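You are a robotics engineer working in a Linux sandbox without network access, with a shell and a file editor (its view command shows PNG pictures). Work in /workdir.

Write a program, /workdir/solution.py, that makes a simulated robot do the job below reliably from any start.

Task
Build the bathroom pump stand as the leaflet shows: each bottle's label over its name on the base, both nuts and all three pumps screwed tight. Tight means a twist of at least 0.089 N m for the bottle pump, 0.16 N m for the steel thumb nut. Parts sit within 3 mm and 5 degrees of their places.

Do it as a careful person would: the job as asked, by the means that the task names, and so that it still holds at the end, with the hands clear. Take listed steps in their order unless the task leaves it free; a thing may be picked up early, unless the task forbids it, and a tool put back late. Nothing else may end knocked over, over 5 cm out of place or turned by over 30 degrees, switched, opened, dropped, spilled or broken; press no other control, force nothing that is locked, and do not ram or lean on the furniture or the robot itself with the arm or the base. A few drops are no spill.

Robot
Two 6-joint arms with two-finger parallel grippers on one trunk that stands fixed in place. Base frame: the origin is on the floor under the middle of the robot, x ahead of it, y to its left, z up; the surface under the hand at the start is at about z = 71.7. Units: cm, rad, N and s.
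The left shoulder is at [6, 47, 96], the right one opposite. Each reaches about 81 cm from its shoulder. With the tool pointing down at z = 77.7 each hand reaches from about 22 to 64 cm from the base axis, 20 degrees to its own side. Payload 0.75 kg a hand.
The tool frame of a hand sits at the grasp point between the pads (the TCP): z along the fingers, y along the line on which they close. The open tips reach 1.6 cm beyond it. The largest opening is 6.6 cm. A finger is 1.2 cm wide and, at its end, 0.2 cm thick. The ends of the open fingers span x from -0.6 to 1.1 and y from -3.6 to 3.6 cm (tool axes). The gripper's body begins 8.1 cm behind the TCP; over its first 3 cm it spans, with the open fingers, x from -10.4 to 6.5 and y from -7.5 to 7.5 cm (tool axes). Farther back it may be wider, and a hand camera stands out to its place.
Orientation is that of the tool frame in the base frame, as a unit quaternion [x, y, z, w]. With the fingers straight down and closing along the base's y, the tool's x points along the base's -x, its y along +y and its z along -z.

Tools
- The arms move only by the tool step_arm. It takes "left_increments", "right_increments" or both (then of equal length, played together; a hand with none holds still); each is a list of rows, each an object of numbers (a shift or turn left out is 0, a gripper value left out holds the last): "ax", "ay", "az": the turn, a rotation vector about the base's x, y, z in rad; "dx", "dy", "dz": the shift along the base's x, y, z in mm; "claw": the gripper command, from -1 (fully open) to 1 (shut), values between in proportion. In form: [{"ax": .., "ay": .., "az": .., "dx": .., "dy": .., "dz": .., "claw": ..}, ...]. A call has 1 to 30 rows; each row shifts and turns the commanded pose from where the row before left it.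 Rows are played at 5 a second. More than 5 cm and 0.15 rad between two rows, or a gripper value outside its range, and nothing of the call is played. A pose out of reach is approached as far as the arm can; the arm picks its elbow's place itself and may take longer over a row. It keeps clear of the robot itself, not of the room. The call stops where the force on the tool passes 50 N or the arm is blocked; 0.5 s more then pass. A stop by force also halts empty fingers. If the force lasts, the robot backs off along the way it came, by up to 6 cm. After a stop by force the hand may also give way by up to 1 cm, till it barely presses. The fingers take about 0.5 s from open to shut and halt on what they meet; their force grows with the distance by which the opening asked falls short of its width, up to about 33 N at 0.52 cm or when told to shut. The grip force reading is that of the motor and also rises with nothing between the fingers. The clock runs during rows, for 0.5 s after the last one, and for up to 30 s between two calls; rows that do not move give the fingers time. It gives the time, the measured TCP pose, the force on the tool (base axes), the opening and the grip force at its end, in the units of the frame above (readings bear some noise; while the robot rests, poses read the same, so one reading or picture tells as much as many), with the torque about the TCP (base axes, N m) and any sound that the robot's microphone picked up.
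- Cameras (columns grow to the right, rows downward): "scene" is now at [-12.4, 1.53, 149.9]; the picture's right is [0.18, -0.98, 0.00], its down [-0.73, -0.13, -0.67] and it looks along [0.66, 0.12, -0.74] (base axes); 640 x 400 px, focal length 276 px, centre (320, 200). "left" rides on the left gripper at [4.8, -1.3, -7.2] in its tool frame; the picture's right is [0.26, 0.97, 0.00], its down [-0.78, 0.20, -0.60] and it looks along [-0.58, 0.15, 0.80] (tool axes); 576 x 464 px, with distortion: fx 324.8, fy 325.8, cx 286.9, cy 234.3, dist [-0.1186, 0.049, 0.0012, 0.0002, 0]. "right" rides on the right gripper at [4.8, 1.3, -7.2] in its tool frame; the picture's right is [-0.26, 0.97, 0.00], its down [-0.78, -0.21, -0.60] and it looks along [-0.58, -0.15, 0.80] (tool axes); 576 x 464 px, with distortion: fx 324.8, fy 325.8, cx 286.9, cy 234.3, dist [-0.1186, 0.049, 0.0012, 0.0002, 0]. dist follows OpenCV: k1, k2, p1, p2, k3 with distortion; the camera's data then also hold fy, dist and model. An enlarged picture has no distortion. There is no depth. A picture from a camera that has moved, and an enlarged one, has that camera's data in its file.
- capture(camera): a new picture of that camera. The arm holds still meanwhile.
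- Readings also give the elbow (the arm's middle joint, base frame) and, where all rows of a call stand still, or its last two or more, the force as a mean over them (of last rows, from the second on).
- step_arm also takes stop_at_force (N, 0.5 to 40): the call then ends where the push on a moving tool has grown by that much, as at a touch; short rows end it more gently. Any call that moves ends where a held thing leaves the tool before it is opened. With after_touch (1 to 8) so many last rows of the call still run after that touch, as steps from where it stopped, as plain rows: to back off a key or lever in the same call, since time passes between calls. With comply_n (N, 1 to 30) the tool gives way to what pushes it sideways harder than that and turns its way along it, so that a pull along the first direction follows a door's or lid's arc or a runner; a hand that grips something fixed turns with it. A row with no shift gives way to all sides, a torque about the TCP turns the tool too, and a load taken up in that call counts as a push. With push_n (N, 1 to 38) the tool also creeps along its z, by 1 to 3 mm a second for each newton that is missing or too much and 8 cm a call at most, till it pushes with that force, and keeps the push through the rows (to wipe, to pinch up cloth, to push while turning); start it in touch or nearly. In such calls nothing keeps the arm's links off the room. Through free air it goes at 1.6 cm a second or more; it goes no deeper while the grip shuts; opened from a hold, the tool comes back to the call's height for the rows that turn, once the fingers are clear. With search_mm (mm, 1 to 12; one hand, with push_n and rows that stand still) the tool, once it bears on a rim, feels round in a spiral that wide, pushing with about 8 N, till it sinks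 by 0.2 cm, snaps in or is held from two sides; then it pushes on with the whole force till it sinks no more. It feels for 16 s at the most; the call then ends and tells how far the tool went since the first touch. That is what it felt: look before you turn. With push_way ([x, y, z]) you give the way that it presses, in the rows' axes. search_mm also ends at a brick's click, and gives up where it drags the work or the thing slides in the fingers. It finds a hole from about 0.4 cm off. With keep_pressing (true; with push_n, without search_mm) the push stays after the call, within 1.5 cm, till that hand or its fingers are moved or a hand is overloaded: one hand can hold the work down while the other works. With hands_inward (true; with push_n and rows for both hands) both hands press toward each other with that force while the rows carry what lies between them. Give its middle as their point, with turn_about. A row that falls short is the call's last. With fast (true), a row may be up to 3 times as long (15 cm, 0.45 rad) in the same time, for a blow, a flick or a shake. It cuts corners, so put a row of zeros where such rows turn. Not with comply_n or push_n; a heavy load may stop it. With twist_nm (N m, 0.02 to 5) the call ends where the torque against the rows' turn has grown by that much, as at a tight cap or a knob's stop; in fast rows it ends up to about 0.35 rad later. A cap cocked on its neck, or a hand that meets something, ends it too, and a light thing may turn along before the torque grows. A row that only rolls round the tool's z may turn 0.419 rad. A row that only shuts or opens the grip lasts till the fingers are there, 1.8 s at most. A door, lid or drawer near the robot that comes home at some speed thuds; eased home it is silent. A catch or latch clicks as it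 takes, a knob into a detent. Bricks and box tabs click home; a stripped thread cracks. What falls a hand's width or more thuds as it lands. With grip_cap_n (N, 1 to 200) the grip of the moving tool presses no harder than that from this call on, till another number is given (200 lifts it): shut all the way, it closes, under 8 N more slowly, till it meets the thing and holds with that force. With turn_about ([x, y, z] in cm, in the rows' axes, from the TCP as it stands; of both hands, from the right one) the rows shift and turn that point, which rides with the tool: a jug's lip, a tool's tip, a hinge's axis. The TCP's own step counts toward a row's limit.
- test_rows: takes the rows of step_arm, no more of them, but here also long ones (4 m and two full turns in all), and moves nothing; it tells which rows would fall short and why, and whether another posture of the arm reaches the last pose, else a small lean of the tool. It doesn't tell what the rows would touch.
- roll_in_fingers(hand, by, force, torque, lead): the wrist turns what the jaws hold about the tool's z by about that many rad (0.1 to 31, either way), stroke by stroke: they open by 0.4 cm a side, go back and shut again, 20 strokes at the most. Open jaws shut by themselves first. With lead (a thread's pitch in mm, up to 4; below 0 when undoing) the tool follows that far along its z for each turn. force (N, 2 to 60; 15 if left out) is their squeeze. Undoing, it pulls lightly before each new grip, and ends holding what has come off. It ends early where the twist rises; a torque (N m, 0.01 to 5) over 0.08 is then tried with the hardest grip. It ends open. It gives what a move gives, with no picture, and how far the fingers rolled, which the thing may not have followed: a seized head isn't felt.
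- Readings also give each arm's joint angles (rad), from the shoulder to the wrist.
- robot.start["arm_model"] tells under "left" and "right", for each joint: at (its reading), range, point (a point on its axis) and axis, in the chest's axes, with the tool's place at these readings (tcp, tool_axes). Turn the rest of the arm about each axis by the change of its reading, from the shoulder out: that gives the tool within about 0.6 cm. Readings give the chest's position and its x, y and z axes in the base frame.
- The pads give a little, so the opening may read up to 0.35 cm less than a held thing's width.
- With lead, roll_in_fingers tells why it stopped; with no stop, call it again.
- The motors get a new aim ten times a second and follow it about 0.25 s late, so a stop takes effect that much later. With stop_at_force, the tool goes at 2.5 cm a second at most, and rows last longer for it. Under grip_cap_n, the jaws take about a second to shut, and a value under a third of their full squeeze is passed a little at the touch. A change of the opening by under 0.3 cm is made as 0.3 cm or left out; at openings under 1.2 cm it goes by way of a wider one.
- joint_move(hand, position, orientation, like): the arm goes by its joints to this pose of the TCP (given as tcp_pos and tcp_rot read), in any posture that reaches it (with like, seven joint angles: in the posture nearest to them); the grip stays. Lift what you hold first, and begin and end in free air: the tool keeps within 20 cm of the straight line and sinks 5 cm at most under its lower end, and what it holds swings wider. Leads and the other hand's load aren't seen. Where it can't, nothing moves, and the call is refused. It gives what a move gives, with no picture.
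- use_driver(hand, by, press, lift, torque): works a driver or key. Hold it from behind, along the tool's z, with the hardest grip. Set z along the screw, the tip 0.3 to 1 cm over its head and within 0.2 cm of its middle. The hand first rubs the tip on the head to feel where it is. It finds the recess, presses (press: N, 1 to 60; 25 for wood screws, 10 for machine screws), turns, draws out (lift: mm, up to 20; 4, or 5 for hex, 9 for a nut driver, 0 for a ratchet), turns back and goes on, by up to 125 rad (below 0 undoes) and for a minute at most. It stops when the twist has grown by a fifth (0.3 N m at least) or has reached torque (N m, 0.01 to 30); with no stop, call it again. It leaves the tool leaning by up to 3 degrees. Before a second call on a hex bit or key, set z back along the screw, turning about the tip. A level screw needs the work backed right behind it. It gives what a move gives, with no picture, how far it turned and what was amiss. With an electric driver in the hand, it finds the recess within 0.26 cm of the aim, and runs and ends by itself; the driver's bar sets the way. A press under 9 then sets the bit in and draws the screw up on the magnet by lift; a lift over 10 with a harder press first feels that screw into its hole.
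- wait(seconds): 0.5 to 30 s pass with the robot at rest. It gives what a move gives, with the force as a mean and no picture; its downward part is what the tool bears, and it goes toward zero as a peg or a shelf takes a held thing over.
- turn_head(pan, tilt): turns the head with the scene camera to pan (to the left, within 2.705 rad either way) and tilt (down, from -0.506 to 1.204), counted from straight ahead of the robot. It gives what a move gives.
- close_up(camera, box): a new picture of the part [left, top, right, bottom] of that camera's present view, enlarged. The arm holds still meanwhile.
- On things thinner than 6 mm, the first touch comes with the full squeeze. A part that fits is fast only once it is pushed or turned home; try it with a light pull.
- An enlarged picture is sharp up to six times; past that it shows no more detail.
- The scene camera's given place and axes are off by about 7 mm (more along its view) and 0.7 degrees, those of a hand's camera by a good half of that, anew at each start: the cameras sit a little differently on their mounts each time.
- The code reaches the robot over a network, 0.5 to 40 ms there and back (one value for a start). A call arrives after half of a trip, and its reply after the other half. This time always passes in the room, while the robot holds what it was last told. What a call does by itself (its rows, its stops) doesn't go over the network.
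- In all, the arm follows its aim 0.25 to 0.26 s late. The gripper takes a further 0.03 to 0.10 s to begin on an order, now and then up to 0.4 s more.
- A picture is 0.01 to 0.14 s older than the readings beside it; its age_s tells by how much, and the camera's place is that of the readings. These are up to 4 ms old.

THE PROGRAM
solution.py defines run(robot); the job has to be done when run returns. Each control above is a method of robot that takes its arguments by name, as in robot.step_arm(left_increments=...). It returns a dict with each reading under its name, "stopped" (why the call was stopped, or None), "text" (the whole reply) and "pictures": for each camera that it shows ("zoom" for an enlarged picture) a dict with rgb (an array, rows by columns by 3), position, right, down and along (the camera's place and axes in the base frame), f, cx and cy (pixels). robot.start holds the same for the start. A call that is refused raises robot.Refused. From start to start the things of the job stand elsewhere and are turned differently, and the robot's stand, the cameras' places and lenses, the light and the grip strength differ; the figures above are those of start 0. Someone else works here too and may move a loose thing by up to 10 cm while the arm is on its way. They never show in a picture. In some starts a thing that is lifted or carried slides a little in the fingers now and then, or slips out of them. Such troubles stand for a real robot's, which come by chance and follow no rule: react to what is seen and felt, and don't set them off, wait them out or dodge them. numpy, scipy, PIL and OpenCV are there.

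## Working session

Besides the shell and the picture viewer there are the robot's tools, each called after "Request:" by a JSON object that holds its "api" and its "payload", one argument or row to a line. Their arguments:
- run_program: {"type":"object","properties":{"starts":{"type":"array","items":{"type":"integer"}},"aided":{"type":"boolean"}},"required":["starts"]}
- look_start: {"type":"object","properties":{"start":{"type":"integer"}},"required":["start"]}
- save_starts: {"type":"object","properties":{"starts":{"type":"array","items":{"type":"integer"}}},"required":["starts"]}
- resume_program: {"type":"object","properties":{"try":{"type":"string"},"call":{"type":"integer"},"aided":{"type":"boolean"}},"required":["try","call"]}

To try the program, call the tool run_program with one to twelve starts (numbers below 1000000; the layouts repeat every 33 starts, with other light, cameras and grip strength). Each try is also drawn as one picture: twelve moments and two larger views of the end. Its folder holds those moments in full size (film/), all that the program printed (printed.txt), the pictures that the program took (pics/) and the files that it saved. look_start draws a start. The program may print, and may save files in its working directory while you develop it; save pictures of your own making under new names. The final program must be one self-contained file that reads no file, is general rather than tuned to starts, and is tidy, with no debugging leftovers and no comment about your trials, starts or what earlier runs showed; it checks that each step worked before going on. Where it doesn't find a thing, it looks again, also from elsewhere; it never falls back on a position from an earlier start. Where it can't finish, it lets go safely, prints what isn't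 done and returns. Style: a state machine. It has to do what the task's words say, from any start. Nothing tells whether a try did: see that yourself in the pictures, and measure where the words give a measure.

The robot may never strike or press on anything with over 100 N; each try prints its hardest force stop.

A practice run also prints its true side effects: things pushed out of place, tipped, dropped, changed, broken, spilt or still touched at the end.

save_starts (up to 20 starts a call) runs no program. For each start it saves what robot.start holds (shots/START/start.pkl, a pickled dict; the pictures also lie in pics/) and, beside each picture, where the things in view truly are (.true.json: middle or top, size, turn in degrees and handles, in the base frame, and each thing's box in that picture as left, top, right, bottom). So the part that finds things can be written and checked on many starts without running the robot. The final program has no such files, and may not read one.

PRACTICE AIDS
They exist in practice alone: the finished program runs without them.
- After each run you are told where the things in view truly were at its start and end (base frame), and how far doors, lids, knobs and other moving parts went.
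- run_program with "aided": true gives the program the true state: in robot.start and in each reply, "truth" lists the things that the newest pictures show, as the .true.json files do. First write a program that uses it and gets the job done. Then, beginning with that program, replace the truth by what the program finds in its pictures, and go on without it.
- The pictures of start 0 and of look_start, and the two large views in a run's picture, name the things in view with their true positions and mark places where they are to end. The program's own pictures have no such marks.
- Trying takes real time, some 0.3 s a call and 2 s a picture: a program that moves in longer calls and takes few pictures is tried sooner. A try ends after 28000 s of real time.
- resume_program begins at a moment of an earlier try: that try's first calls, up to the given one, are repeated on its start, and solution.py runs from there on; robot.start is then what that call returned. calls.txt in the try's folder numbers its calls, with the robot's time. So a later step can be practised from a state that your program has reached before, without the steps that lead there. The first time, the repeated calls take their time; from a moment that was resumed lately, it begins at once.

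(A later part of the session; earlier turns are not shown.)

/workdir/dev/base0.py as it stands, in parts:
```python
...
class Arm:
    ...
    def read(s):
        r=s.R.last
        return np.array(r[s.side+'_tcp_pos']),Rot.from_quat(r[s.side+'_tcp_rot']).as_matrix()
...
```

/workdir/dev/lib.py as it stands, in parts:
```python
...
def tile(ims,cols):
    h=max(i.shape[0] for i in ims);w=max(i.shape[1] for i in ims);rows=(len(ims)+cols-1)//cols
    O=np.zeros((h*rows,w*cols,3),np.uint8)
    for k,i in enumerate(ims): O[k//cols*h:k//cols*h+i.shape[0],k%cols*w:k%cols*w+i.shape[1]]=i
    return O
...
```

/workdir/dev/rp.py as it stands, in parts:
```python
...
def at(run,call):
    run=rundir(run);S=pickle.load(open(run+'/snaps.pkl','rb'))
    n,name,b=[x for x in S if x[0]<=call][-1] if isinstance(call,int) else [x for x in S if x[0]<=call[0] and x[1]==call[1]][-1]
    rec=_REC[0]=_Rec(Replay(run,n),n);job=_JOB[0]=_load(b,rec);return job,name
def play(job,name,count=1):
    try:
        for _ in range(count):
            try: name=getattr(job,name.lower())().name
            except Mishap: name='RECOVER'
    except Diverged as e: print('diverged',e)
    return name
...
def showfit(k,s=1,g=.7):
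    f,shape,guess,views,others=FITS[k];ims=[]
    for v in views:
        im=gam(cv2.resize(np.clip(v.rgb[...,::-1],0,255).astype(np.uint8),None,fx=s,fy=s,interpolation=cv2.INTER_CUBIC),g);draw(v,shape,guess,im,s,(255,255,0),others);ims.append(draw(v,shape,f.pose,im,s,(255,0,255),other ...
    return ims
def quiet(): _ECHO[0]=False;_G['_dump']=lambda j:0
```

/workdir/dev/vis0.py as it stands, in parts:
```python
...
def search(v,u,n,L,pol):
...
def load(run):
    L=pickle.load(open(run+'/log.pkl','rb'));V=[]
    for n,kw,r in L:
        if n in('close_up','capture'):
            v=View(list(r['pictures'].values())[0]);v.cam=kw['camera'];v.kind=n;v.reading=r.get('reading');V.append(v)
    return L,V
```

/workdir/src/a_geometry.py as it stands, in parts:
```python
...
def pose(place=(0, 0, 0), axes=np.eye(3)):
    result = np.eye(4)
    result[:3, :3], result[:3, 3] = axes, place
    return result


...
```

```bash
cd /workdir && cat tools/m.sh tools/t.sh tools/bm.sh; cat dev/trace.py; cat dev/rp.py
```

```text
# m.sh RUN: mishaps of all starts of a run
for d in /workdir/runs/$(printf "%03d" $1)_start*; do echo "== ${d##*start}"; grep -E '!!|GIVE_UP' $d/trace.txt | sed 's/  */ /g; s/Mishap//' | cut -c1-${2:-130}; done
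# t.sh RUN.START FROM TO [exclude regex] [width]
r=$(printf "%03d" ${1%.*}); awk -v a=$2 -v b=$3 '$1>=a && $1<=b' /workdir/runs/${r}_start${1#*.}/trace.txt | sed 's/__init__ //; s/  */ /g' | grep -Ev "HOLDER|adjust holder|CHOOSE|PRINT [a-z]|${4:-zzzz}" | cut -c1-${5:-150}
# bm.sh RUN.START: moments at which the base moved
r=$(printf "%03d" ${1%.*}); python3 - <<PY
import re
last=None;st=''
for l in open('/workdir/runs/${r}_start${1#*.}/trace.txt'):
    w=l.split()
    if len(w)==4 and w[2].isupper(): st=st.split('>')[-1]+'>'+w[2]+' '+w[3] if w[2]!='CHOOSE' else st
    m=re.search(r'see_stand \(([-\d.]+),([-\d.]+),[-\d.]+ y([-\d.]+)',l)
    if m:
        p=[float(x) for x in m.groups()]
        if last and (abs(p[0]-last[0])+abs(p[1]-last[1])>0.8 or abs(p[2]-last[2])>2): print('${1}',w[0],st,[round(a-b,1) for a,b in zip(p,last)])
        last=p
PY


import pickle as _pk, time as _time, traceback as _tb, sys as _sys, io as _io, zlib as _zl, base64 as _b64, types as _ty
np.set_printoptions(precision=2, suppress=True, linewidth=220)
_G = globals(); _OUT = []; _REC = [None]; _ECHO = [False]
def _log(*a):
    r = _REC[0]; s = f'{r.n:4d} {r.clock:6.0f} ' if r else ''
    s += ' '.join(str(x) for x in a); _OUT.append(s)
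    if _ECHO[0]: print(s)
def _strip(r):
    r = dict(r); r['pictures'] = {k: {a: b for a, b in p.items() if a != 'rgb'} for k, p in r.get('pictures', {}).items()}; return r
class _Rec:
    def __init__(s, robot, n=0):
        s.r = robot; s.log = []; s.Refused = robot.Refused; s.start = robot.start; s.n = n; s.clock = robot.start.get('clock', 0); s.truth = []
    def __getattr__(s, name):
        if name.startswith('_'): raise AttributeError(name)
        def f(**kw):
            try: r = getattr(s.r, name)(**kw)
            except s.Refused as e:
                s.log.append((s.n, name, kw, str(e))); raise
            s.n += 1; s.clock = r.get('clock', s.clock); s.log.append((s.n, name, kw, _strip(r)))
            if r.get('pictures') and 'truth' in r: s.truth = r['truth']
            return r
        return f
def _anything(where): return True
class _P(_pk.Pickler):
    def persistent_id(s, o):
        if isinstance(o, _Rec): return ('r', '')
        if isinstance(o, Kind): return ('k', o.name)
        if isinstance(o, State): return ('s', o.name)
        if isinstance(o, View): return ('v', (o.camera.tolist(),))
        if isinstance(o, (type, Shape)) and id(o) in s.names: return ('g', s.names[id(o)])
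        if isinstance(o, functools.partial) or isinstance(o, _ty.FunctionType) and o.__globals__ is _G: return ('g', '_anything')
        if isinstance(o, np.ndarray) and o.ndim == 3 and o.size > 400000: return ('z', o.shape)
class _U(_pk.Unpickler):
    def persistent_load(s, k):
        a, b = k
        if a == 'v': return View(dict(rgb=np.zeros((4, 4, 3)), f=1, cx=0, cy=0), np.array(b[0]))
        return s.robot if a == 'r' else KINDS[b] if a == 'k' else State[b] if a == 's' else np.zeros(b, np.uint8) if a == 'z' else _G[b]
def _dump(job):
    f = _io.BytesIO(); p = _P(f); p.names = {id(v): k for k, v in _G.items() if isinstance(v, Shape) or isinstance(v, type) and v.__module__ in (_G['__name__'], '__main__', 'builtins') and not hasattr(__import__('builtins'), k)}
    p.dump(job); return _zl.compress(f.getvalue(), 1)
def _load(b, robot):
    u = _U(_io.BytesIO(_zl.decompress(b))); u.robot = robot; return u.load()
def _nm(t):
    if t is None: return '-'
    W = _JOB[0].world; L = W.nuts if t in W.nuts else W.pumps if t in W.pumps else None
    return t.name.split()[0] + (str(L.index(t)) if L else '')
def _ps(m):
    if m is None: return 'None'
    tilt = np.degrees(np.arccos(np.clip(m[2, 2], -1, 1)))
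    return f'({m[0,3]:.2f},{m[1,3]:.2f},{m[2,3]:.2f} y{np.degrees(heading(m[:3, 0] if tilt < 45 else m[:3, 2])):.1f} t{tilt:.1f})'
def _ds(a, b):
    d = difference(a, b); return f'd[{d[0]:.2f} {d[1]:.2f} {d[2]:.2f}|' + ' '.join(f'{x:.1f}' for x in np.degrees(d[3:])) + ']'
def _vs(v):
    if v is None: return '-'
    z = (v.where @ v.grasp.tool)[:3, 2]
    return f"{v.arm.side[0]} w{v.grasp.width:.1f} t{np.degrees(np.arccos(np.clip(-z[2],-1,1))):.0f} o{v.opening-v.grasp.width:.1f} c{v.cost:.1f}" + (f' slot{v.slot[0,3]:.0f}' if v.slot is not None else f" @{v.where[0,3]:.0f},{v.where[1,3]:.0f}")
_TN = {'bottle': ('square', (0, 0, 6.7)), 'plate': ('collar plate', (0, 0, .25)), 'nut': ('steel thumb', (0, 0, .7)), 'pump': ('bottle pump', (0, -.72, -2.7)), 'holder': ('wooden pump', (0, 0, 5.35)), 'base': ('pump stand base', (0, 0, 6.9)), 'leaflet': ('pump stand leaf', (0, 0, 13.3))}
def _err(t):
    if t is None or t.pose is None or not _REC[0]: return ''
    key, c = _TN[t.kind.name]; c = put(t.pose, c); L = [x for x in _REC[0].truth if x['name'].startswith(key)]
    if not L: return ''
    x = min(L, key=lambda x: norm(c - x['centre'])); return f"ERR{c - x['centre']} y{x['yaw']:.0f} t{x['tilt']}"
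_JOB = [None]
def _hook(cls, name, after=None, before=None):
    if not hasattr(cls, name): return
    old = getattr(cls, name)
    def new(*a, **k):
        t0 = _time.process_time(); memo = before(*a, **k) if before else None
        r = old(*a, **k)
        if after:
            try: s = after(r, memo, *a, **k)
            except Exception as e: s = 'hookfail ' + repr(e)
            dt = _time.process_time() - t0
            if s: _log(' ' + name.strip('_').replace('init', ''), s, f'cpu{dt:.0f}' if dt > 3 else '')
        return r
    setattr(cls, name, new)
_SH = {id(v): k for k, v in _G.items() if isinstance(v, Shape)}
def _fit(r, m, f, shape, guess, views, *a, **k):
    who = _sys._getframe(2).f_code.co_name
    if who not in ('_search', 'refitted', '<listcomp>', '<genexpr>', 'review') and shape is not HOLDER: return f'fit<{who}> {_SH.get(id(shape), "")} q{f.quality:.2f} n{f.count} {_ds(f.pose, guess)}'
_hook(Fit, '__init__', _fit)
def _world(*a, **k): return ' '.join(f'{_nm(t)}' + ('?' if t.pose is None else f'({t.pose[0,3]:.0f},{t.pose[1,3]:.0f})') for t in _JOB[0].world.things if t.slot is None)
_hook(Eyes, 'find', _world)
_hook(Eyes, 'examine', lambda r, m, s, t, *a, **k: f'{_nm(t)} {_ps(t.pose)} {_err(t)} w{t.warmth:.2f} front{t.front_known}')
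_hook(Eyes, 'adjust', lambda r, m, s, t, *a, **k: f'{_nm(t)} {r} {_ps(t.pose)} {_err(t)}' if t.pose is not m else '', lambda s, t, *a, **k: t.pose)
_hook(Eyes, 'see_load', lambda r, m, s, arm, *a, **k: f'{_ps(arm.load.thing.pose)} {_err(arm.load.thing)} open{arm.opening}')
_hook(Eyes, 'see_stand', lambda r, m, s, *a, **k: f'{_ps(s.world.base.pose)} {_err(s.world.base)} drift{s.drift.nudge[[0,1,2]]} {np.degrees(s.drift.nudge[5]):.2f}')
_hook(Eyes, '_fit_mounted', lambda r, m, s, t, *a, **k: f'{_nm(t)} ' + (_ps(inv(s.world.base.last_pose) @ r) if r is not None else 'None') + _rel(t, a[0]))
def _rel(t, guess):
    if not _REC[0]: return ''
    key, c = _TN[t.kind.name]; L = [x for x in _REC[0].truth if x['name'].startswith(key)]; B = [x for x in _REC[0].truth if x['name'].startswith('pump stand base')]
    if not (L and B): return ''
    x = min(L, key=lambda x: norm(put(guess, c) - x['centre'])); return f" TRUE z{x['centre'][2] - c[2] - B[0]['foot_top_z'][0]:.1f} y{wrap(x['yaw'] - B[0]['yaw'], 360):.0f} t{x['tilt']}"
_hook(Job, '_lower', lambda r, m, s, end, h: f'to {h:.2f} at {r:.2f}')
_hook(Job, '_screw', lambda r, m, s, *a: f'{r[0]:.2f} {r[1]} total {s.thing.twisted:.1f} tight {s.thing.tight} idle {s.place.arm.idle_torque:.3f}')
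_hook(Eyes, 'calibrate', lambda r, m, s: f'{r} {_ps(s.world.base.pose)} {_err(s.world.base)} pockets {np.array(s.world.pockets)} scene {_ds(s.scene_error, EYE)}')
_hook(Calibration, 'update', lambda r, m, s: f'{norm(s.misfits(), axis=1).round(1)}' if len(s.sights) % 8 == 0 else '')
_hook(Planner, 'route', lambda r, m, s, t, bearer=None, aside=None, bold=False, **k: f'{_nm(t)} {"held " * bool(bearer)}{"aside " * bool(aside)}{"bold " * bool(bold)}' + (f'{_vs(r[0])} -> {_vs(r[1])}' if r else 'None'))
_hook(Planner, 'blockers', lambda r, m, s, t, *a, **k: f'{_nm(t)}: {[_nm(x) for x in r]}')
_hook(Planner, 'stroke', lambda r, m, s, t, *a: f'{_nm(t)} ' + (f'{_vs(r[0])} {np.array(r[1])} for {np.array(a[1])}' if r else 'None'))
_hook(Arm, 'steer', lambda r, m, s, held, target, *a, **k: f'{_REC[0].n - m} steps, miss {_ds(s.tool @ held, target)}', lambda *a, **k: _REC[0].n)
_hook(Arm, 'press', lambda r, m, s, held, target, *a, **k: f'miss {_ds(s.tool @ held, target)} F{s.rig.reply[s.side + "_wrist_force"]}')
_hook(Arm, 'set_opening', lambda r, m, s, w, **k: f'{s.side} {w:.1f} -> {s.opening} grip{s.rig.reply[s.side + "_grip_force"]}' if w == 0 else '')
_hook(Arm, 'twist', lambda r, m, s, held, angle, *a, **k: f'{angle:.2f} torque {r:.2f} z{(s.tool @ held)[2,3]:.2f}')
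_hook(Job, '_feel_in', lambda r, m, s, *a: f'{r:.2f} ' + s.rig.reply['text'][:160].replace('\n', ' '))
_SNAPS = []; _STOP = _G.get('STOP', None)
class _Halt(BaseException): pass
def _state(name):
    old = getattr(Job, name.lower())
    def new(job):
        rec = _REC[0]
        if _STOP and _STOP(job, name, rec): raise _Halt()
        if rec and not _ECHO[0]: _SNAPS.append((rec.n, name, _dump(job)))
        _log(name, _nm(job.thing)); t0 = _time.process_time()
        try: return old(job)
        except Exception as e:
            _log('!!', name, _nm(job.thing), repr(e)[:200], '@', '<'.join(f.name for f in _tb.extract_tb(e.__traceback__)[:0:-1] if f.name != 'new')); raise
    setattr(Job, name.lower(), new)
for _s in State:
    if _s.name != 'END': _state(_s.name)
def run(robot):
    rec = _REC[0] = _Rec(robot); t0 = _time.process_time(); say = print
    _G['print'] = lambda *a: _log('PRINT', *a)
    try:
        if 'SNAP' in _G:
            rec.n, name, blob = _pk.loads(_zl.decompress(_b64.b64decode(SNAP)))
            job = _JOB[0] = _load(blob, rec)
            if 'PATCH' in _G: name = PATCH(job) or name
            job.run(State[name])
        else:
            job = _JOB[0] = Job(rec); job.run()
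    except _Halt: _log('HALT')
    except BaseException: _log('!! CRASH', _tb.format_exc()); say(_tb.format_exc()[-700:])
    finally:
        _G['print'] = say
        open('trace.txt', 'w').write('\n'.join(_OUT) + '\n'); _pk.dump((rec.start, rec.log), open('log.pkl', 'wb')); _pk.dump(_SNAPS, open('snaps.pkl', 'wb'))
        say(f'calls {rec.n} clock {rec.clock:.0f} cpu {_time.process_time() - t0:.0f} mishaps {sum("!!" in l for l in _OUT)}', _OUT[-1][12:300])
# offline replay helpers: job,name=at('028_start0',call); play(job,name,nstates)
exec(open('/workdir/dev/lib.py').read())
exec(compile(open('/workdir/dev/trace.py').read(),'/workdir/dev/trace.py','exec'))
_ECHO[0]=True
def rundir(r): return glob.glob(f'/workdir/runs/{r}')[0] if '_start' in r else '/workdir/runs/%03d_start%s'%(int(r.split('.')[0]),r.split('.')[1])
def picture(run,n,name):
    return cv2.imread(f'{run}/pics/{n:03d}_{name}.png')[...,::-1].copy()
class Diverged(BaseException): pass
class Replay:
    class Refused(Exception): pass
    def __init__(s,run,n):
        s.run=run;s.start,L=pickle.load(open(run+'/log.pkl','rb'));s.all=L;s.L=[x for x in L if x[0]>n or (x[0]==n and isinstance(x[3],str))]
        s.picno={};k=0
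        for x in L:
            if not isinstance(x[3],str) and x[3]['pictures']: k+=1;s.picno[x[0]]=k
    def reply(s,n):
        r=dict(next(x[3] for x in s.all if x[0]==n and not isinstance(x[3],str)));r['pictures']={k:dict(p,rgb=picture(s.run,PICNO(s,n),k)) for k,p in r['pictures'].items()};return r
    def __getattr__(s,name):
        def f(**kw):
            if not s.L or s.L[0][1]!=name: raise Diverged(name)
            n,_,k,r=s.L.pop(0)
            if isinstance(r,str): raise s.Refused(r)
            return s.reply(n)
        return f
def PICNO(s,n): return sorted({int(os.path.basename(f).split('_')[0]) for f in glob.glob(s.run+'/pics/*.png')})[s.picno[n]]
def at(run,call):
    run=rundir(run);S=pickle.load(open(run+'/snaps.pkl','rb'))
    n,name,b=[x for x in S if x[0]<=call][-1] if isinstance(call,int) else [x for x in S if x[0]<=call[0] and x[1]==call[1]][-1]
    rec=_REC[0]=_Rec(Replay(run,n),n);job=_JOB[0]=_load(b,rec);return job,name
def play(job,name,count=1):
    try:
        for _ in range(count):
            try: name=getattr(job,name.lower())().name
            except Mishap: name='RECOVER'
    except Diverged as e: print('diverged',e)
    return name
FITS=[]
_hook(Fit,'__init__',lambda r,m,f,shape,guess,views,spread,reach=.5,others=(),*a,**k: FITS.append((f,shape,guess,views,others)))
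def showfit(k,s=1,g=.7):
    f,shape,guess,views,others=FITS[k];ims=[]
    for v in views:
        im=gam(cv2.resize(np.clip(v.rgb[...,::-1],0,255).astype(np.uint8),None,fx=s,fy=s,interpolation=cv2.INTER_CUBIC),g);draw(v,shape,guess,im,s,(255,255,0),others);ims.append(draw(v,shape,f.pose,im,s,(255,0,255),others))
    return ims
def quiet(): _ECHO[0]=False;_G['_dump']=lambda j:0
```

```bash
cd /workdir && sh tools/m.sh 33 110 | cut -c1-130 | awk '!s[$0]++' | head -120
```

```text
== 1
 625 681 !! RELEASE pump0 ('the hand is held back') @ take_stock<follow<pass_through<release
 711 780 !! SEAT pump0 ('the hand is held back') @ take_stock<follow<steer<_aim<seat
 727 797 !! LIFT pump0 ("the stand isn't where it was") @ see_stand<lift
 742 811 !! LIFT pump0 ("the stand isn't where it was") @ see_stand<lift
 758 826 !! LIFT pump0 ("the stand isn't where it was") @ see_stand<lift
 776 843 !! LIFT pump0 ("the stand isn't where it was") @ see_stand<lift
 791 857 !! LIFT pump0 ("the stand isn't where it was") @ see_stand<lift
 816 882 !! TURN pump0 ('the arm has no straight way to its aim') @ line<pass_through<turn
 816 882 !! RECOVER pump0 ('the arm has no straight way to its aim') @ line<pass_through<get_clear<_travel<par
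== 11
 234 266 !! SEAT conditioner ('the hand is held back') @ take_stock<follow<steer<_aim<seat
 747 776 !! GRIP pump1 ("the hand can't turn that far") @ twist<feel_idling<grip
 759 786 !! GRIP pump1 ("the hand can't turn that far") @ twist<feel_idling<grip
1045 1072 !! SEAT pump2 ("the stand isn't where it was") @ see_stand<_aim<seat
1053 1080 !! GRIP pump2 ("the stand isn't where it was") @ see_stand<see_mounted<_still_mounted<grip
1076 1100 !! LIFT pump2 ("the stand isn't where it was") @ see_stand<lift
1083 1105 !! GRIP pump2 ("the stand isn't where it was") @ see_stand<see_mounted<_still_mounted<grip
1109 1126 !! SEAT pump2 ("the stand isn't where it was") @ see_stand<seat
1142 1157 !! TURN pump2 ("the stand isn't where it was") @ see_stand<see_mounted<_still_mounted<turn
1154 1165 !! GRIP pump2 ("the stand isn't where it was") @ see_stand<see_mounted<_still_mounted<grip
1166 1173 !! GRIP pump2 ("the stand isn't where it was") @ see_stand<see_mounted<_still_mounted<grip
1178 1181 !! GRIP pump2 ("the stand isn't where it was") @ see_stand<see_mounted<_still_mounted<grip
1190 1189 !! GRIP pump2 ("the stand isn't where it was") @ see_stand<see_mounted<_still_mounted<grip
1202 1197 !! GRIP pump2 ("the stand isn't where it was") @ see_stand<see_mounted<_still_mounted<grip
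1214 1206 !! GRIP pump2 ("the stand isn't where it was") @ see_stand<see_mounted<_still_mounted<grip
1226 1214 !! GRIP pump2 ("the stand isn't where it was") @ see_stand<see_mounted<_still_mounted<grip
1238 1222 !! GRIP pump2 ("the stand isn't where it was") @ see_stand<see_mounted<_still_mounted<grip
1250 1230 !! GRIP pump2 ("the stand isn't where it was") @ see_stand<see_mounted<_still_mounted<grip
1262 1238 !! GRIP pump2 ("the stand isn't where it was") @ see_stand<see_mounted<_still_mounted<grip
1274 1246 !! GRIP pump2 ("the stand isn't where it was") @ see_stand<see_mounted<_still_mounted<grip
1286 1254 !! GRIP pump2 ("the stand isn't where it was") @ see_stand<see_mounted<_still_mounted<grip
1298 1262 !! GRIP pump2 ("the stand isn't where it was") @ see_stand<see_mounted<_still_mounted<grip
1310 1270 !! GRIP pump2 ("the stand isn't where it was") @ see_stand<see_mounted<_still_mounted<grip
1322 1278 !! GRIP pump2 ("the stand isn't where it was") @ see_stand<see_mounted<_still_mounted<grip
1334 1287 !! GRIP pump2 ("the stand isn't where it was") @ see_stand<see_mounted<_still_mounted<grip
1346 1295 !! GRIP pump2 ("the stand isn't where it was") @ see_stand<see_mounted<_still_mounted<grip
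1358 1303 !! GRIP pump2 ("the stand isn't where it was") @ see_stand<see_mounted<_still_mounted<grip
1370 1311 !! GRIP pump2 ("the stand isn't where it was") @ see_stand<see_mounted<_still_mounted<grip
1382 1319 !! GRIP pump2 ("the stand isn't where it was") @ see_stand<see_mounted<_still_mounted<grip
1394 1327 !! GRIP pump2 ("the stand isn't where it was") @ see_stand<see_mounted<_still_mounted<grip
1406 1335 !! GRIP pump2 ("the stand isn't where it was") @ see_stand<see_mounted<_still_mounted<grip
1418 1344 !! GRIP pump2 ("the stand isn't where it was") @ see_stand<see_mounted<_still_mounted<grip
1430 1352 !! GRIP pump2 ("the stand isn't where it was") @ see_stand<see_mounted<_still_mounted<grip
1442 1360 !! GRIP pump2 ("the stand isn't where it was") @ see_stand<see_mounted<_still_mounted<grip
1454 1368 !! GRIP pump2 ("the stand isn't where it was") @ see_stand<see_mounted<_still_mounted<grip
1466 1376 !! GRIP pump2 ("the stand isn't where it was") @ see_stand<see_mounted<_still_mounted<grip
1478 1384 !! GRIP pump2 ("the stand isn't where it was") @ see_stand<see_mounted<_still_mounted<grip
1490 1393 !! GRIP pump2 ("the stand isn't where it was") @ see_stand<see_mounted<_still_mounted<grip
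1502 1401 !! GRIP pump2 ("the stand isn't where it was") @ see_stand<see_mounted<_still_mounted<grip
1514 1409 !! GRIP pump2 ("the stand isn't where it was") @ see_stand<see_mounted<_still_mounted<grip
1526 1417 !! GRIP pump2 ("the stand isn't where it was") @ see_stand<see_mounted<_still_mounted<grip
1538 1425 !! GRIP pump2 ("the stand isn't where it was") @ see_stand<see_mounted<_still_mounted<grip
1550 1434 !! GRIP pump2 ("the stand isn't where it was") @ see_stand<see_mounted<_still_mounted<grip
1562 1442 !! GRIP pump2 ("the stand isn't where it was") @ see_stand<see_mounted<_still_mounted<grip
1571 1446 GIVE_UP pump2
== 13
 61 86 !! EXAMINE nut1 ("the nut isn't where it was thought") @ examine
 301 328 !! EXAMINE nut1 ("the nut isn't where it was thought") @ examine
 479 531 GIVE_UP -
== 14
 102 151 !! EXAMINE pump2 ("the pump isn't where it was thought") @ examine
 123 173 !! EXAMINE pump1 ("the pump isn't where it was thought") @ examine
 969 1043 !! TURN pump0 ('stopped in row 3 (right hand): the held thing left the tool; the commanded pose is n
1104 1210 !! EXAMINE pump2 ("the pump isn't where it was thought") @ examine
1145 1273 !! EXAMINE pump2 ("the pump isn't where it was thought") @ examine
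1160 1290 !! EXAMINE pump2 ("the pump isn't where it was thought") @ examine
1183 1308 !! EXAMINE pump2 ("the pump isn't where it was thought") @ examine
1206 1343 !! EXAMINE pump2 ("the pump isn't where it was thought") @ examine
1228 1362 GIVE_UP pump2
== 15
 55 77 !! EXAMINE conditioner ("the bottle isn't where it was thought") @ examine
 84 106 !! EXAMINE pump2 ("the pump isn't where it was thought") @ examine
 106 143 !! EXAMINE pump2 ("the pump isn't where it was thought") @ examine
 233 286 GIVE_UP -
== 16
 86 117 !! EXAMINE nut1 ("the nut isn't where it was thought") @ examine
 103 134 !! EXAMINE nut1 ("the nut isn't where it was thought") @ examine
 126 160 !! EXAMINE nut1 ("the nut isn't where it was thought") @ examine
 139 172 !! EXAMINE nut1 ("the nut isn't where it was thought") @ examine
 521 551 GIVE_UP -
== 2
 218 269 !! GRASP plate ('the hand is held back') @ take_stock<follow<pass_through<grasp
 641 710 !! RELEASE pump2 ("the stand isn't where it was") @ see_stand<see_mounted<_still_mounted<release
 656 735 !! EXAMINE pump2 ("the pump isn't where it was thought") @ examine
 669 751 !! EXAMINE pump2 ("the pump isn't where it was thought") @ examine
 682 767 !! EXAMINE pump2 ("the pump isn't where it was thought") @ examine
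 694 783 !! EXAMINE pump2 ('the hand is held back') @ take_stock<follow<glide<_travel<travel<look_at<examine<e
 708 809 !! GRASP pump2 ("the pump isn't where it was") @ grasp
 719 820 !! EXAMINE pump2 ("the pump isn't where it was thought") @ examine
 732 837 !! EXAMINE pump2 ("the pump isn't where it was thought") @ examine
 745 853 !! EXAMINE pump2 ("the pump isn't where it was thought") @ examine
 756 867 !! EXAMINE pump2 ("the pump isn't where it was thought") @ examine
 820 967 !! SEAT pump0 ('the hand is held back') @ take_stock<follow<steer<_aim<seat
 841 975 !! SEAT pump0 ('the hand is held back') @ take_stock<follow<steer<_aim<seat
 849 975 !! CARRY pump0 ('there is no place for the pump') @ _replan<carry
 850 1008 !! PUT_BACK pump0 ('stopped in row 5 (right hand): the held thing left the tool; the commanded pose 
 979 1138 !! EXAMINE pump2 ("the pump isn't where it was thought") @ examine
== 4
 555 620 !! TURN nut1 ("the stand isn't where it was") @ see_stand<see_mounted<_still_mounted<turn
== 6
 204 240 !! SEAT body ('the hand is held back') @ take_stock<follow<steer<_aim<seat
 245 284 !! SEAT body ('the hand is held back') @ take_stock<follow<steer<_aim<seat
 638 737 !! TURN nut0 ("the fingers didn't close on the nut") @ turn
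 787 960 GIVE_UP nut0
 790 970 !! GRASP holder ("the holder isn't where it was") @ grasp
 800 983 !! GRASP holder ("the holder isn't where it was") @ grasp
 810 996 !! GRASP holder ("the holder isn't where it was") @ grasp
 820 1009 !! GRASP holder ("the holder isn't where it was") @ grasp
== 7
 336 380 !! GRIP nut0 ('the fingers have met something') @ reach<grip
 947 1002 GIVE_UP -
== 8
 238 272 !! GRASP plate ('stopped in row 8 (right hand): the held thing left the tool; the commanded pose is n
 300 349 !! SEAT plate ('the hand is held back') @ take_stock<follow<steer<_aim<seat
 343 394 !! SEAT plate ('the hand is held back') @ take_stock<follow<steer<_aim<seat
== 9
```

```bash
cd /workdir && cat > tools/m.sh <<'EOF'
# m.sh RUN [width]: mishaps of all starts of a run (repeats counted)
python3 - <<PY
import glob,re
for d in sorted(glob.glob('/workdir/runs/%03d_start*'%$1),key=lambda d:int(d.split('start')[1])):
    seen={}
    for l in open(d+'/trace.txt'):
        if '!!' in l or 'GIVE_UP' in l:
            w=l.split();k=' '.join(w[2:]).replace('Mishap','').replace('!! ','');k=re.sub(r'stopped in row \d+ \(\w+ hand\): ','',k);k=re.sub(r'; the commanded pose[^@]*',' ',k)[:${2:-120}];seen.setdefault(k,[]).append(w[0])
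    print('==',d.split('start')[1],l.split()[0])
    for k,v in seen.items(): print(' ',','.join(v[:3])+(f'..x{len(v)}' if len(v)>3 else ''),k)
PY
EOF
sh tools/t.sh 33.6 160 206 'fit<' 140
```

```text
 162 185 adjust body True (30.07,32.98,72.32 y99.1 t0.6) ERR[-0.14 0.05 -0.08] y99 t0 
 163 186 steer 0 steps, miss d[-0.08 0.03 0.04|0.5 0.2 0.1] 
 166 190 steer 2 steps, miss d[0.05 -0.06 0.04|-0.4 -0.2 0.1] 
 167 190 set_opening left 0.0 -> 2.15 grip32.8 
 168 193 CARRY body
 169 193 see_load (30.19,32.54,75.37 y99.0 t2.5) ERR[-0.08 -0.17 -0.14] y99 t0 open2.15 
 171 199 see_load (41.43,-11.20,87.09 y-86.5 t3.1) ERR[ 0.02 0.47 -0.22] y-87 t6 open2.15 
 171 199 SEAT body
 173 199 see_stand (41.31,-4.27,72.43 y-86.4 t0.0) ERR[ 0.01 0.23 -0.07] y-87 t0 drift[0. 0. 0.] 0.00 
 175 201 see_load (41.76,-10.48,76.16 y-86.3 t0.4) ERR[-0.02 0.45 -0.24] y-87 t3 open2.15 
 177 201 see_stand (41.32,-4.27,72.43 y-86.4 t0.0) ERR[ 0.02 0.23 -0.07] y-87 t0 drift[0. 0. 0.] 0.00 
 182 206 steer 5 steps, miss d[0.13 -0.15 0.04|-0.4 0.4 0.6] 
 183 208 press miss d[0.02 -0.52 1.23|-0.9 0.6 -0.0] F[-10.1, 12.0, 6.9] 
 183 208 lower to 0.50 at 1.73 
 184 209 press miss d[-0.12 0.19 -0.65|0.5 0.8 -0.1] F[14.3, -16.5, -2.9] 
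 184 209 lower to 2.50 at 1.85 
 185 209 see_load (41.60,-10.32,75.08 y-86.4 t0.9) ERR[-0.01 0.43 -0.22] y-87 t2 open2.15 
 187 209 see_stand (41.25,-4.09,72.42 y-86.4 t0.0) ERR[-0.05 0.41 -0.08] y-87 t0 drift[-0.07 0.17 -0.01] 0.00 
 191 213 steer 4 steps, miss d[-0.01 0.06 -0.03|0.3 0.4 -0.3] 
 192 215 press miss d[0.14 -0.32 1.26|-0.3 0.5 0.4] F[-10.7, 12.7, 2.5] 
 192 215 lower to 0.50 at 1.76 
 193 217 press miss d[-0.06 0.04 -0.09|0.3 0.6 -0.2] F[0.4, -0.5, -5.9] 
 193 217 lower to 2.50 at 2.41 
 194 217 see_load (41.58,-10.29,75.63 y-86.6 t0.6) ERR[ 0.05 0.38 -0.17] y-87 t2 open2.15 
 196 217 see_stand (41.25,-4.05,72.42 y-86.4 t0.0) ERR[-0.05 0.45 -0.08] y-87 t0 drift[-0.08 0.22 -0.01] -0.00 
 196 217 steer 0 steps, miss d[-0.07 -0.00 0.11|0.2 0.6 -0.2] 
 197 219 press miss d[0.38 -0.55 1.40|-0.7 0.1 0.5] F[-1.6, 1.7, 2.2] 
 197 219 lower to 0.50 at 1.90 
 198 236 feel_in 1.76 clock: 236.1 left_tcp_pos: [41.98, -10.42, 89.44] left_tcp_rot: [0.623, 0.693, -0.243, 0.27] left_wrist_force: [-4.9, 
 199 237 press miss d[-0.34 0.31 -1.16|0.4 0.1 0.1] F[3.2, -3.1, -0.8] 
 199 237 lower to 2.50 at 1.34 
 200 237 see_load (41.34,-10.09,74.57 y-86.0 t0.3) ERR[-0.05 0.28 -0.23] y-87 t2 open2.15 
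 202 237 see_stand (41.25,-4.04,72.41 y-86.4 t0.0) ERR[-0.05 0.46 -0.09] y-87 t0 drift[-0.08 0.23 -0.01] -0.00 
 204 240 !! SEAT body Mishap('the hand is held back') @ take_stock<follow<steer<_aim<seat
 204 240 RECOVER body
```

```bash
cd /workdir && cat dev/lib.py | cut -c1-200 | head -60; cat > dev/q_1.py <<'EOF'
exec(open('/workdir/dev/rp.py').read());quiet()
job,name=at('33.6',(171,'SEAT'));_ECHO[0]=True
play(job,name)
EOF
OMP_NUM_THREADS=1 python3 dev/q_1.py 2>&1 | grep -E 'fit<|see_' | head -24 | cut -c1-140
```

```text
import glob,pickle,sys,os,time,json
for _f in sorted(glob.glob('/workdir/src/*.py')): exec(compile(open(_f).read(),_f,'exec'))
np.set_printoptions(precision=3,suppress=True,linewidth=220)
def draw(v,shape,M,im=None,s=1,col=(255,0,255),others=()):
    if im is None: im=cv2.resize(v.rgb[...,::-1].astype(np.uint8),None,fx=s,fy=s,interpolation=cv2.INTER_CUBIC)
    P,u,n,t=v.outline(shape,M,others)
    for a,b in zip(u,n):
        t=np.array([b[1],-b[0]])*1.5
        cv2.line(im,tuple(np.round(((a-t+.5)*s-.5)*16).astype(int)),tuple(np.round(((a+t+.5)*s-.5)*16).astype(int)),col,1,cv2.LINE_AA,4)
    return im
def dots(v,P,im=None,s=1,col=(255,0,255)):
    if im is None: im=cv2.resize(v.rgb[...,::-1].astype(np.uint8),None,fx=s,fy=s,interpolation=cv2.INTER_CUBIC)
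    for a in v.project(P):
        if abs(a).max()<5000: cv2.circle(im,tuple(np.round(((a+.5)*s-.5)*16).astype(int)),12,col,-1,cv2.LINE_AA,4)
    return im
def tile(ims,cols):
    h=max(i.shape[0] for i in ims);w=max(i.shape[1] for i in ims);rows=(len(ims)+cols-1)//cols
    O=np.zeros((h*rows,w*cols,3),np.uint8)
    for k,i in enumerate(ims): O[k//cols*h:k//cols*h+i.shape[0],k%cols*w:k%cols*w+i.shape[1]]=i
    return O
def gam(im,g=.5): return (255*(im/255.)**g).astype(np.uint8)
def truth_pose(t):
    return pose(t['centre'])@turn_z(rad(t['yaw']))
def hitmap(v,shape,M,others=(),s=2,pad=25):
    P,u,n,t=v.outline(shape,M,others);sc=v.f/np.median((P-v.eye)@v.camera[:3,2]);tol=max(1,.06*sc)
    o,st=v.find_edges(u,n,t,int(2*tol+.5));ok=(abs(o)<tol)&(st>.3)
    lo=np.maximum(u.min(0)-pad,0).astype(int);hi=(u.max(0)+pad).astype(int)
    im=gam(cv2.resize(np.clip(v.rgb[lo[1]:hi[1],lo[0]:hi[0],::-1],0,255).astype(np.uint8),None,fx=s,fy=s,interpolation=cv2.INTER_CUBIC),.7)
    for a,k in zip(u-lo,ok): cv2.circle(im,tuple(np.round(((a+.5)*s-.5)*16).astype(int)),20,(0,255,0) if k else (0,0,255),-1,cv2.LINE_AA,4)
    return im
 173      0   fit<new>  q0.74 n591 d[0.00 0.00 -0.00|-0.0 0.0 -0.0] 
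 173      0   fit<new>  q0.00 n0 d[0.00 0.00 0.00|0.0 0.0 0.0] 
 173      0   fit<new> BOTTLE q0.43 n95 d[0.33 -0.15 0.01|-0.2 -0.2 0.0] 
 173      0  see_stand (41.31,-4.27,72.43 y-86.4 t0.0) ERR[ 0.01  0.23 -0.07] y-87 t0 drift[0. 0. 0.] 0.00 
 175    201   fit<new> BOTTLE q0.79 n87 d[-0.02 -0.12 -0.01|-0.4 0.1 0.1] 
 175    201  see_load (41.76,-10.48,76.16 y-86.3 t0.4) ERR[-0.02  0.45 -0.24] y-87 t3 open2.15 
 177    201   fit<new>  q0.78 n536 d[0.01 0.00 -0.00|0.0 0.0 0.0] 
 177    201   fit<new>  q0.75 n4 d[-0.12 0.20 -0.02|-0.0 -0.0 0.1] 
 177    201   fit<new> BOTTLE q0.50 n92 d[0.14 -0.07 0.00|-0.1 -0.1 0.0] 
 177    201  see_stand (41.32,-4.27,72.43 y-86.4 t0.0) ERR[ 0.02  0.23 -0.07] y-87 t0 drift[0. 0. 0.] 0.00 
 185    209   fit<new> BOTTLE q0.78 n85 d[-0.00 -0.00 0.00|-0.0 0.0 0.0] 
 185    209  see_load (41.60,-10.32,75.08 y-86.4 t0.9) ERR[-0.01  0.43 -0.22] y-87 t2 open2.15 
 187    209   fit<new>  q0.79 n516 d[-0.00 -0.00 -0.00|0.0 0.0 0.0] 
 187    209   fit<new>  q0.90 n21 d[-0.10 0.24 -0.03|-0.0 -0.0 0.0] 
 187    209   fit<new> BOTTLE q0.42 n90 d[-0.10 -0.11 -0.00|-0.9 0.2 0.1] 
 187    209  see_stand (41.25,-4.09,72.42 y-86.4 t0.0) ERR[-0.05  0.41 -0.08] y-87 t0 drift[-0.07  0.17 -0.01] 0.00 
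 194    217   fit<new> BOTTLE q0.77 n87 d[-0.00 -0.00 0.00|-0.0 0.0 0.0] 
 194    217  see_load (41.58,-10.29,75.63 y-86.6 t0.6) ERR[ 0.05  0.38 -0.17] y-87 t2 open2.15 
 196    217   fit<new>  q0.76 n527 d[0.00 -0.00 -0.00|0.0 0.0 0.0] 
 196    217   fit<new>  q0.88 n16 d[-0.01 0.11 -0.01|-0.0 -0.0 0.0] 
 196    217   fit<new> BOTTLE q0.51 n92 d[0.11 -0.14 -0.00|-0.9 -0.0 0.0] 
 196    217  see_stand (41.25,-4.05,72.42 y-86.4 t0.0) ERR[-0.05  0.45 -0.08] y-87 t0 drift[-0.08  0.22 -0.01] -0.00 
 200    237   fit<new> BOTTLE q0.76 n79 d[0.03 -0.10 0.02|-0.1 -0.0 0.3] 
 200    237  see_load (41.34,-10.09,74.57 y-86.0 t0.3) ERR[-0.05  0.28 -0.23] y-87 t2 open2.15 
```

```bash
cd /workdir && cat > dev/q_1.py <<'EOF'
exec(open('/workdir/dev/rp.py').read());quiet()
job,name=at('33.6',(171,'SEAT'))
play(job,name)
ims=showfit(11,1.3)+showfit(13,1.3)+showfit(14,1.5)
cv2.imwrite('/workdir/v/a.png',tile(ims,3))
EOF
OMP_NUM_THREADS=1 python3 dev/q_1.py 2>&1 | tail -3
```

```text
(no output)
```

View /workdir/v/a.png

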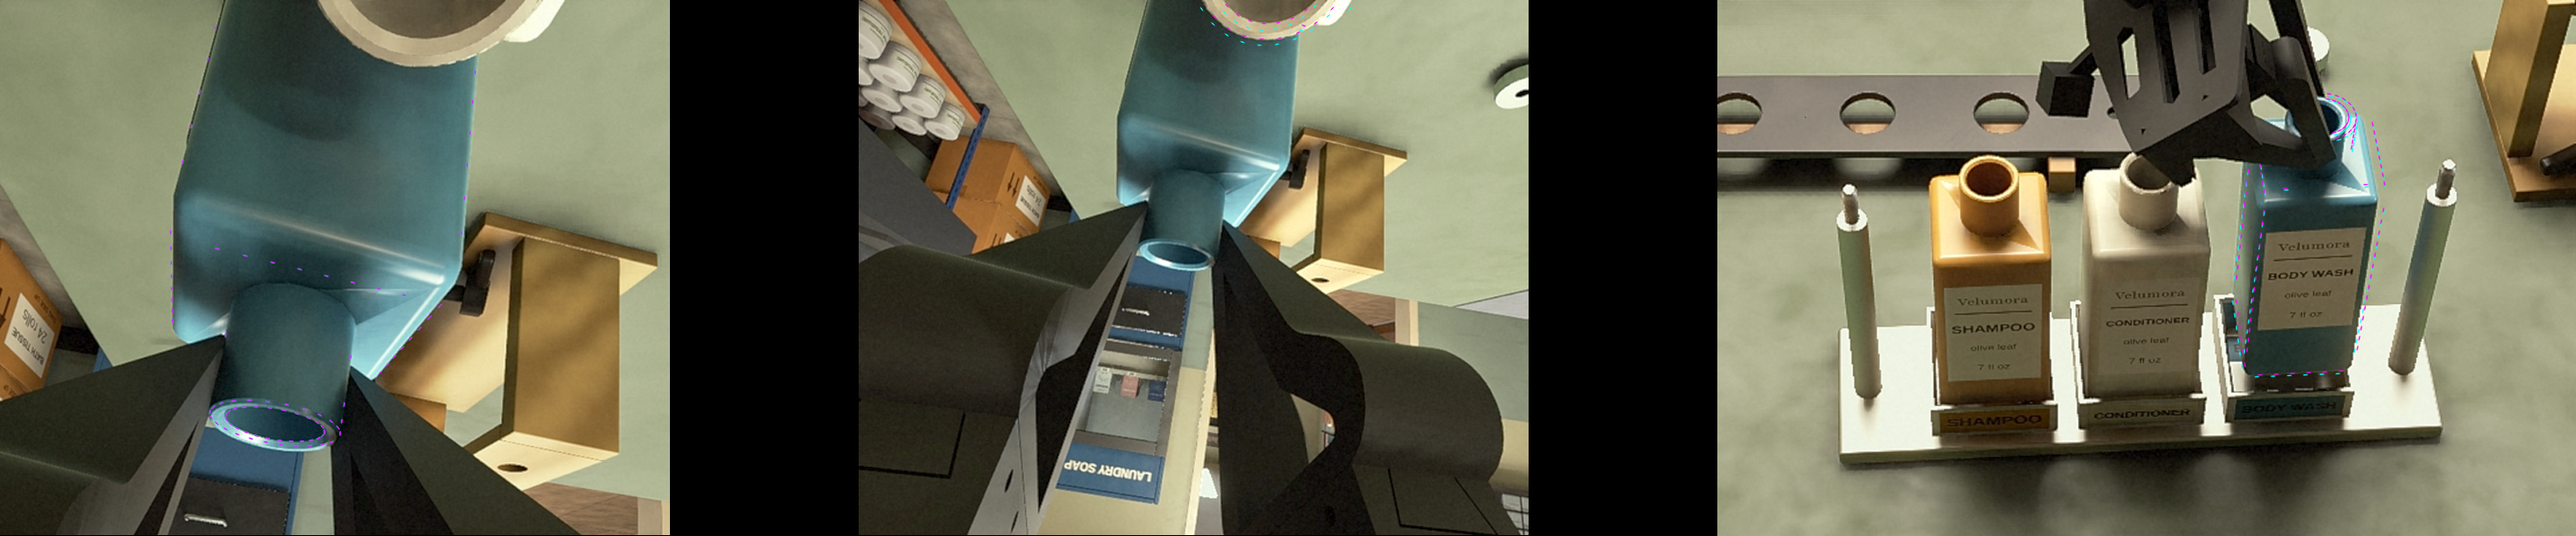

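```bash
cd /workdir && cat > tools/g.py <<'EOF'
# g.py RUN...: per seating, the heights reached on each descent (* = feel_in, ^ = lift that fell short)
import sys,glob,re,collections
R=collections.defaultdict(list)
for r in sys.argv[1:]:
  for d in sorted(glob.glob('/workdir/runs/%03d_start*'%int(r)),key=lambda d:int(d.split('start')[1])):
    cur=None;prev=''
    for l in open(d+'/trace.txt'):
        w=l.split()
        if len(w)==4 and w[2].isupper():
            if cur is not None: R[kind].append(f"{d.split('start')[1]}@{at}:"+' '.join(cur)+('' if w[2]=='RELEASE' else ' X'));cur=None
            if w[2]=='SEAT': cur=[];at=w[0];kind=re.sub(r'\d','',w[3]);kind={'body':'bottle','conditioner':'bottle','shampoo':'bottle'}.get(kind,kind)+('-lift' if prev=='LIFT' else '');last=99
            prev=w[2]
        elif cur is not None:
            m=re.search(r'lower to ([-\d.]+) at ([-\d.]+)',l)
            if m:
                a,b=map(float,m.groups())
                if a<last: cur.append('%.1f'%b)
                elif a-b>.4: cur.append('^%.1f'%(a-b))
                last=a
            m=re.search(r'feel_in ([-\d.]+)',l)
            if m: cur.append('*%.1f'%float(m.group(1)))
for k,v in R.items(): print(k,len(v),'|',' | '.join(v))
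EOF
python3 tools/g.py 33; python3 - <<'EOF'
import pickle
s,L=pickle.load(open('/workdir/runs/033_start6/log.pkl','rb'))
for x in L:
    if x[0]==198: print([l for l in x[3]['text'].split('\n') if not l.startswith(('left_','right_','chest','clock'))][:6])
EOF
```

```text
bottle 38 | 1@103:0.5 0.1 | 1@132:1.4 0.5 0.1 | 1@177:1.4 0.7 0.0 | 2@102:1.4 ^0.5 1.4 ^0.6 1.1 *-0.1 | 2@154:0.1 | 2@184:0.5 0.1 | 4@132:0.5 0.0 | 4@166:0.5 -0.0 | 4@197:0.5 0.0 | 6@105:0.5 -0.0 | 6@137:0.6 0.2 0.1 | 6@171:1.7 ^0.6 1.8 1.9 *1.8 ^1.2 X | 6@214:1.9 ^0.8 1.9 1.9 *1.5 ^1.2 X | 6@275:1.3 ^0.5 1.3 1.3 *-0.1 | 7@127:1.4 ^0.5 1.4 1.4 *-0.0 | 7@180:1.4 ^0.4 1.4 1.9 *0.2 | 7@230:0.7 0.1 | 8@105:1.4 ^0.6 1.4 1.9 *-0.0 | 8@158:1.3 1.4 0.5 0.0 | 8@202:0.5 0.1 | 9@124:0.4 -0.0 | 9@157:1.4 1.4 0.5 -0.0 | 9@202:0.1 | 11@107:1.3 ^0.9 1.7 1.5 *-0.1 | 11@159:1.4 ^0.4 1.9 2.0 *1.9 ^0.6 0.6 0.1 | 11@218:1.6 X | 11@246:0.6 0.2 0.2 | 13@124:0.6 0.0 | 13@154:1.4 1.4 2.0 *1.9 ^0.6 1.4 0.8 0.0 | 13@217:1.4 ^0.4 0.5 -0.0 | 14@147:0.7 0.1 | 14@184:0.4 -0.0 | 14@216:1.4 2.0 0.6 0.1 | 15@170:0.5 0.1 | 15@200:1.4 2.0 1.4 *0.1 | 16@162:1.4 0.7 0.0 | 16@201:1.4 1.4 1.4 *-0.0 | 16@250:0.6 0.1
plate 13 | 1@221:1.4 0.8 0.1 | 2@227:1.6 0.8 0.1 | 4@228:1.4 0.5 0.1 | 6@323:1.7 1.0 0.1 | 7@269:1.4 0.8 0.1 | 8@265:2.1 ^0.8 2.1 ^0.4 2.6 *2.4 ^0.8 X | 8@310:2.2 ^0.9 3.0 2.4 *2.4 ^0.7 X | 8@369:2.2 ^0.7 2.6 ^0.4 2.7 *0.1 | 9@232:1.5 0.8 0.1 | 11@284:2.2 ^0.7 2.0 1.3 0.1 | 13@265:2.0 1.7 1.2 0.1 | 14@266:1.5 0.7 0.1 | 16@284:1.7 1.0 0.0
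nut 20 | 1@255:0.1 | 1@447:0.1 | 2@266:0.8 0.5 0.2 | 2@409:0.1 | 4@262:0.1 | 4@430:0.3 0.4 | 6@357:0.1 | 6@573:-0.0 | 7@304:0.4 0.4 | 7@474:0.0 | 8@426:0.8 0.2 0.2 | 8@567:0.3 0.1 | 9@272:0.2 0.1 | 9@416:0.1 | 11@326:0.7 0.7 0.8 *0.2 | 11@488:0.1 | 13@327:0.7 0.1 | 14@336:0.0 | 14@519:0.5 0.3 0.3 | 16@317:0.1
pump 22 | 1@586:9.4 7.8 1.9 0.8 ^0.5 0.7 ^0.7 0.6 *0.1 | 2@557:9.8 9.6 7.6 1.7 0.5 ^0.4 -0.0 | 2@811: X | 2@831: X | 2@1028:9.5 8.0 1.8 0.9 0.3 0.3 | 2@1229:9.4 7.8 1.9 0.3 0.4 | 4@576:9.4 7.8 2.0 0.8 0.9 0.3 0.3 | 4@795:9.5 7.6 1.6 0.9 0.7 0.7 *0.1 | 4@1062:9.5 7.8 1.7 0.3 0.3 | 7@612:9.4 7.9 2.0 0.8 ^0.7 0.7 0.2 | 7@793:9.4 7.9 1.7 0.9 ^0.6 0.3 0.3 | 8@716:9.6 7.4 1.7 -0.1 | 8@945:9.3 7.7 1.9 0.5 0.2 0.2 | 8@1141:9.2 7.8 1.8 0.2 0.2 | 9@599:10.2 9.2 7.9 2.1 0.6 ^0.8 0.6 *-0.1 | 9@800:10.3 9.4 7.6 1.7 0.3 0.3 | 9@1025:8.8 7.4 1.8 -0.1 | 11@656:9.7 7.7 1.8 0.8 0.2 0.2 | 11@842:9.3 7.6 1.7 0.9 ^0.6 0.3 0.3 | 11@1028:9.2 7.4 1.7 0.4 ^0.5 X | 14@676:9.6 8.2 2.0 0.7 0.7 0.8 *0.2 0.2 | 14@844:9.5 7.6 1.7 0.9 0.2 0.2
pump-lift 29 | 1@647:0.6 0.4 0.8 *0.8 ^0.6 0.5 0.8 0.5 *0.5 ^0.9 X | 2@609:0.8 0.5 0.3 *0.2 0.2 | 2@878:0.1 | 2@1070:0.2 0.3 | 2@1102:0.1 | 2@1262:0.1 | 4@627:0.8 0.2 0.2 | 4@662:0.8 0.3 0.3 | 4@849:0.2 0.2 | 4@881:0.8 ^0.6 0.8 0.3 0.3 | 4@927:0.2 | 4@1095:0.3 0.3 | 7@665:0.2 0.2 | 7@834:0.3 ^1.1 0.3 | 8@749:0.7 0.7 0.7 *0.1 | 8@798:0.1 | 8@987:0.8 0.1 | 8@1173:0.2 | 8@1201:0.2 | 9@653:2.4 1.6 0.7 0.8 *0.2 | 9@841:0.3 0.3 | 9@875:0.2 | 9@1057:0.7 0.2 0.2 | 11@694:0.3 0.3 | 11@881:0.9 0.3 0.3 | 11@1107: X | 14@725:0.2 0.2 | 14@887:0.4 0.3 0.2 | 14@927:0.2 0.2
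["left joints allow a turn about the tool's z of: [2.094, -3.84]", 'the left tool went since the first touch: [-0.21, 0.13, -0.16]', 'head pan, tilt: [0.0, 0.949]']
```

```bash
cd /workdir && cat dev/fr_1.py | cut -c1-220
```

```text
# reconstruct commanded joint aims from the logs
exec(open('/workdir/dev/lib.py').read())
def series(run):
    start,L=pickle.load(open(run+'/log.pkl','rb'));out={}
    for side in('left','right'):
        K=Kinematics(side,start);r=K.joint_reading(start);aim=r-SAG*weight_on_joints(r);T=K.nominal(aim);R=[];seg=0
        for n,name,kw,rep in L:
            if name!='step_arm' or isinstance(rep,str) or side+'_increments' not in kw: continue
            A=[aim]
            for row in kw[side+'_increments']:
                T=nudged(T,np.array([row.get(k,0) for k in('dx','dy','dz','ax','ay','az')])/(10,10,10,1,1,1));A.append(K.inverse(T))
            aim=A[-1];r0=r;r=K.joint_reading(rep)
            if rep['stopped'] or 'push_n' in kw or 'out of reach' in rep['text']:
                aim=r-SAG*weight_on_joints(r);T=K.nominal(aim);seg+=1;continue
            R.append(dict(n=n,aim=aim,A=np.array(A),r0=r0,r=r,seg=seg,w=weight_on_joints(r),op=rep[side+'_gripper_width'],gf=rep[side+'_grip_force'],fast='fast' in kw,F=rep[side+'_wrist_force'],Tq=rep[side+'_wrist_torque
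        out[side]=R
    return out
if __name__=='__main__':
  for run in sorted(glob.glob('/workdir/runs/033_start*')):
    S=series(run)
    for side,R in S.items():
        R=[x for x in R if x['seg']==0 and x['gf']<5];txt=''
        for j in range(6):
            X=[(1,np.sign(x['r'][j]-x['r0'][j]),x['w'][j],np.sign(x['r'][j]-x['r0'][j])*abs(x['w'][j]),x['aim'][j]-x['r'][j]) for x in R if abs(x['r'][j]-x['r0'][j])>.01 and (np.diff(x['A'][:,j])*np.sign(x['r'][j]-x['r0'
            X=np.array(X);cols=[0,1,2] if j in(1,2,3,4) else [0,1];c=np.linalg.lstsq(X[:,cols],X[:,-1])[0];res=X[:,-1]-X[:,cols]@c
            txt+=f' | f{c[1]*1e3:5.1f}'+(f' s{-c[2]*1e3:3.0f}' if len(c)>2 else '')+f' r{res.std()*1e3:.1f}'
        print(run.split('start')[1].rjust(2),side[0],f'{len(R):3d}',txt)
```

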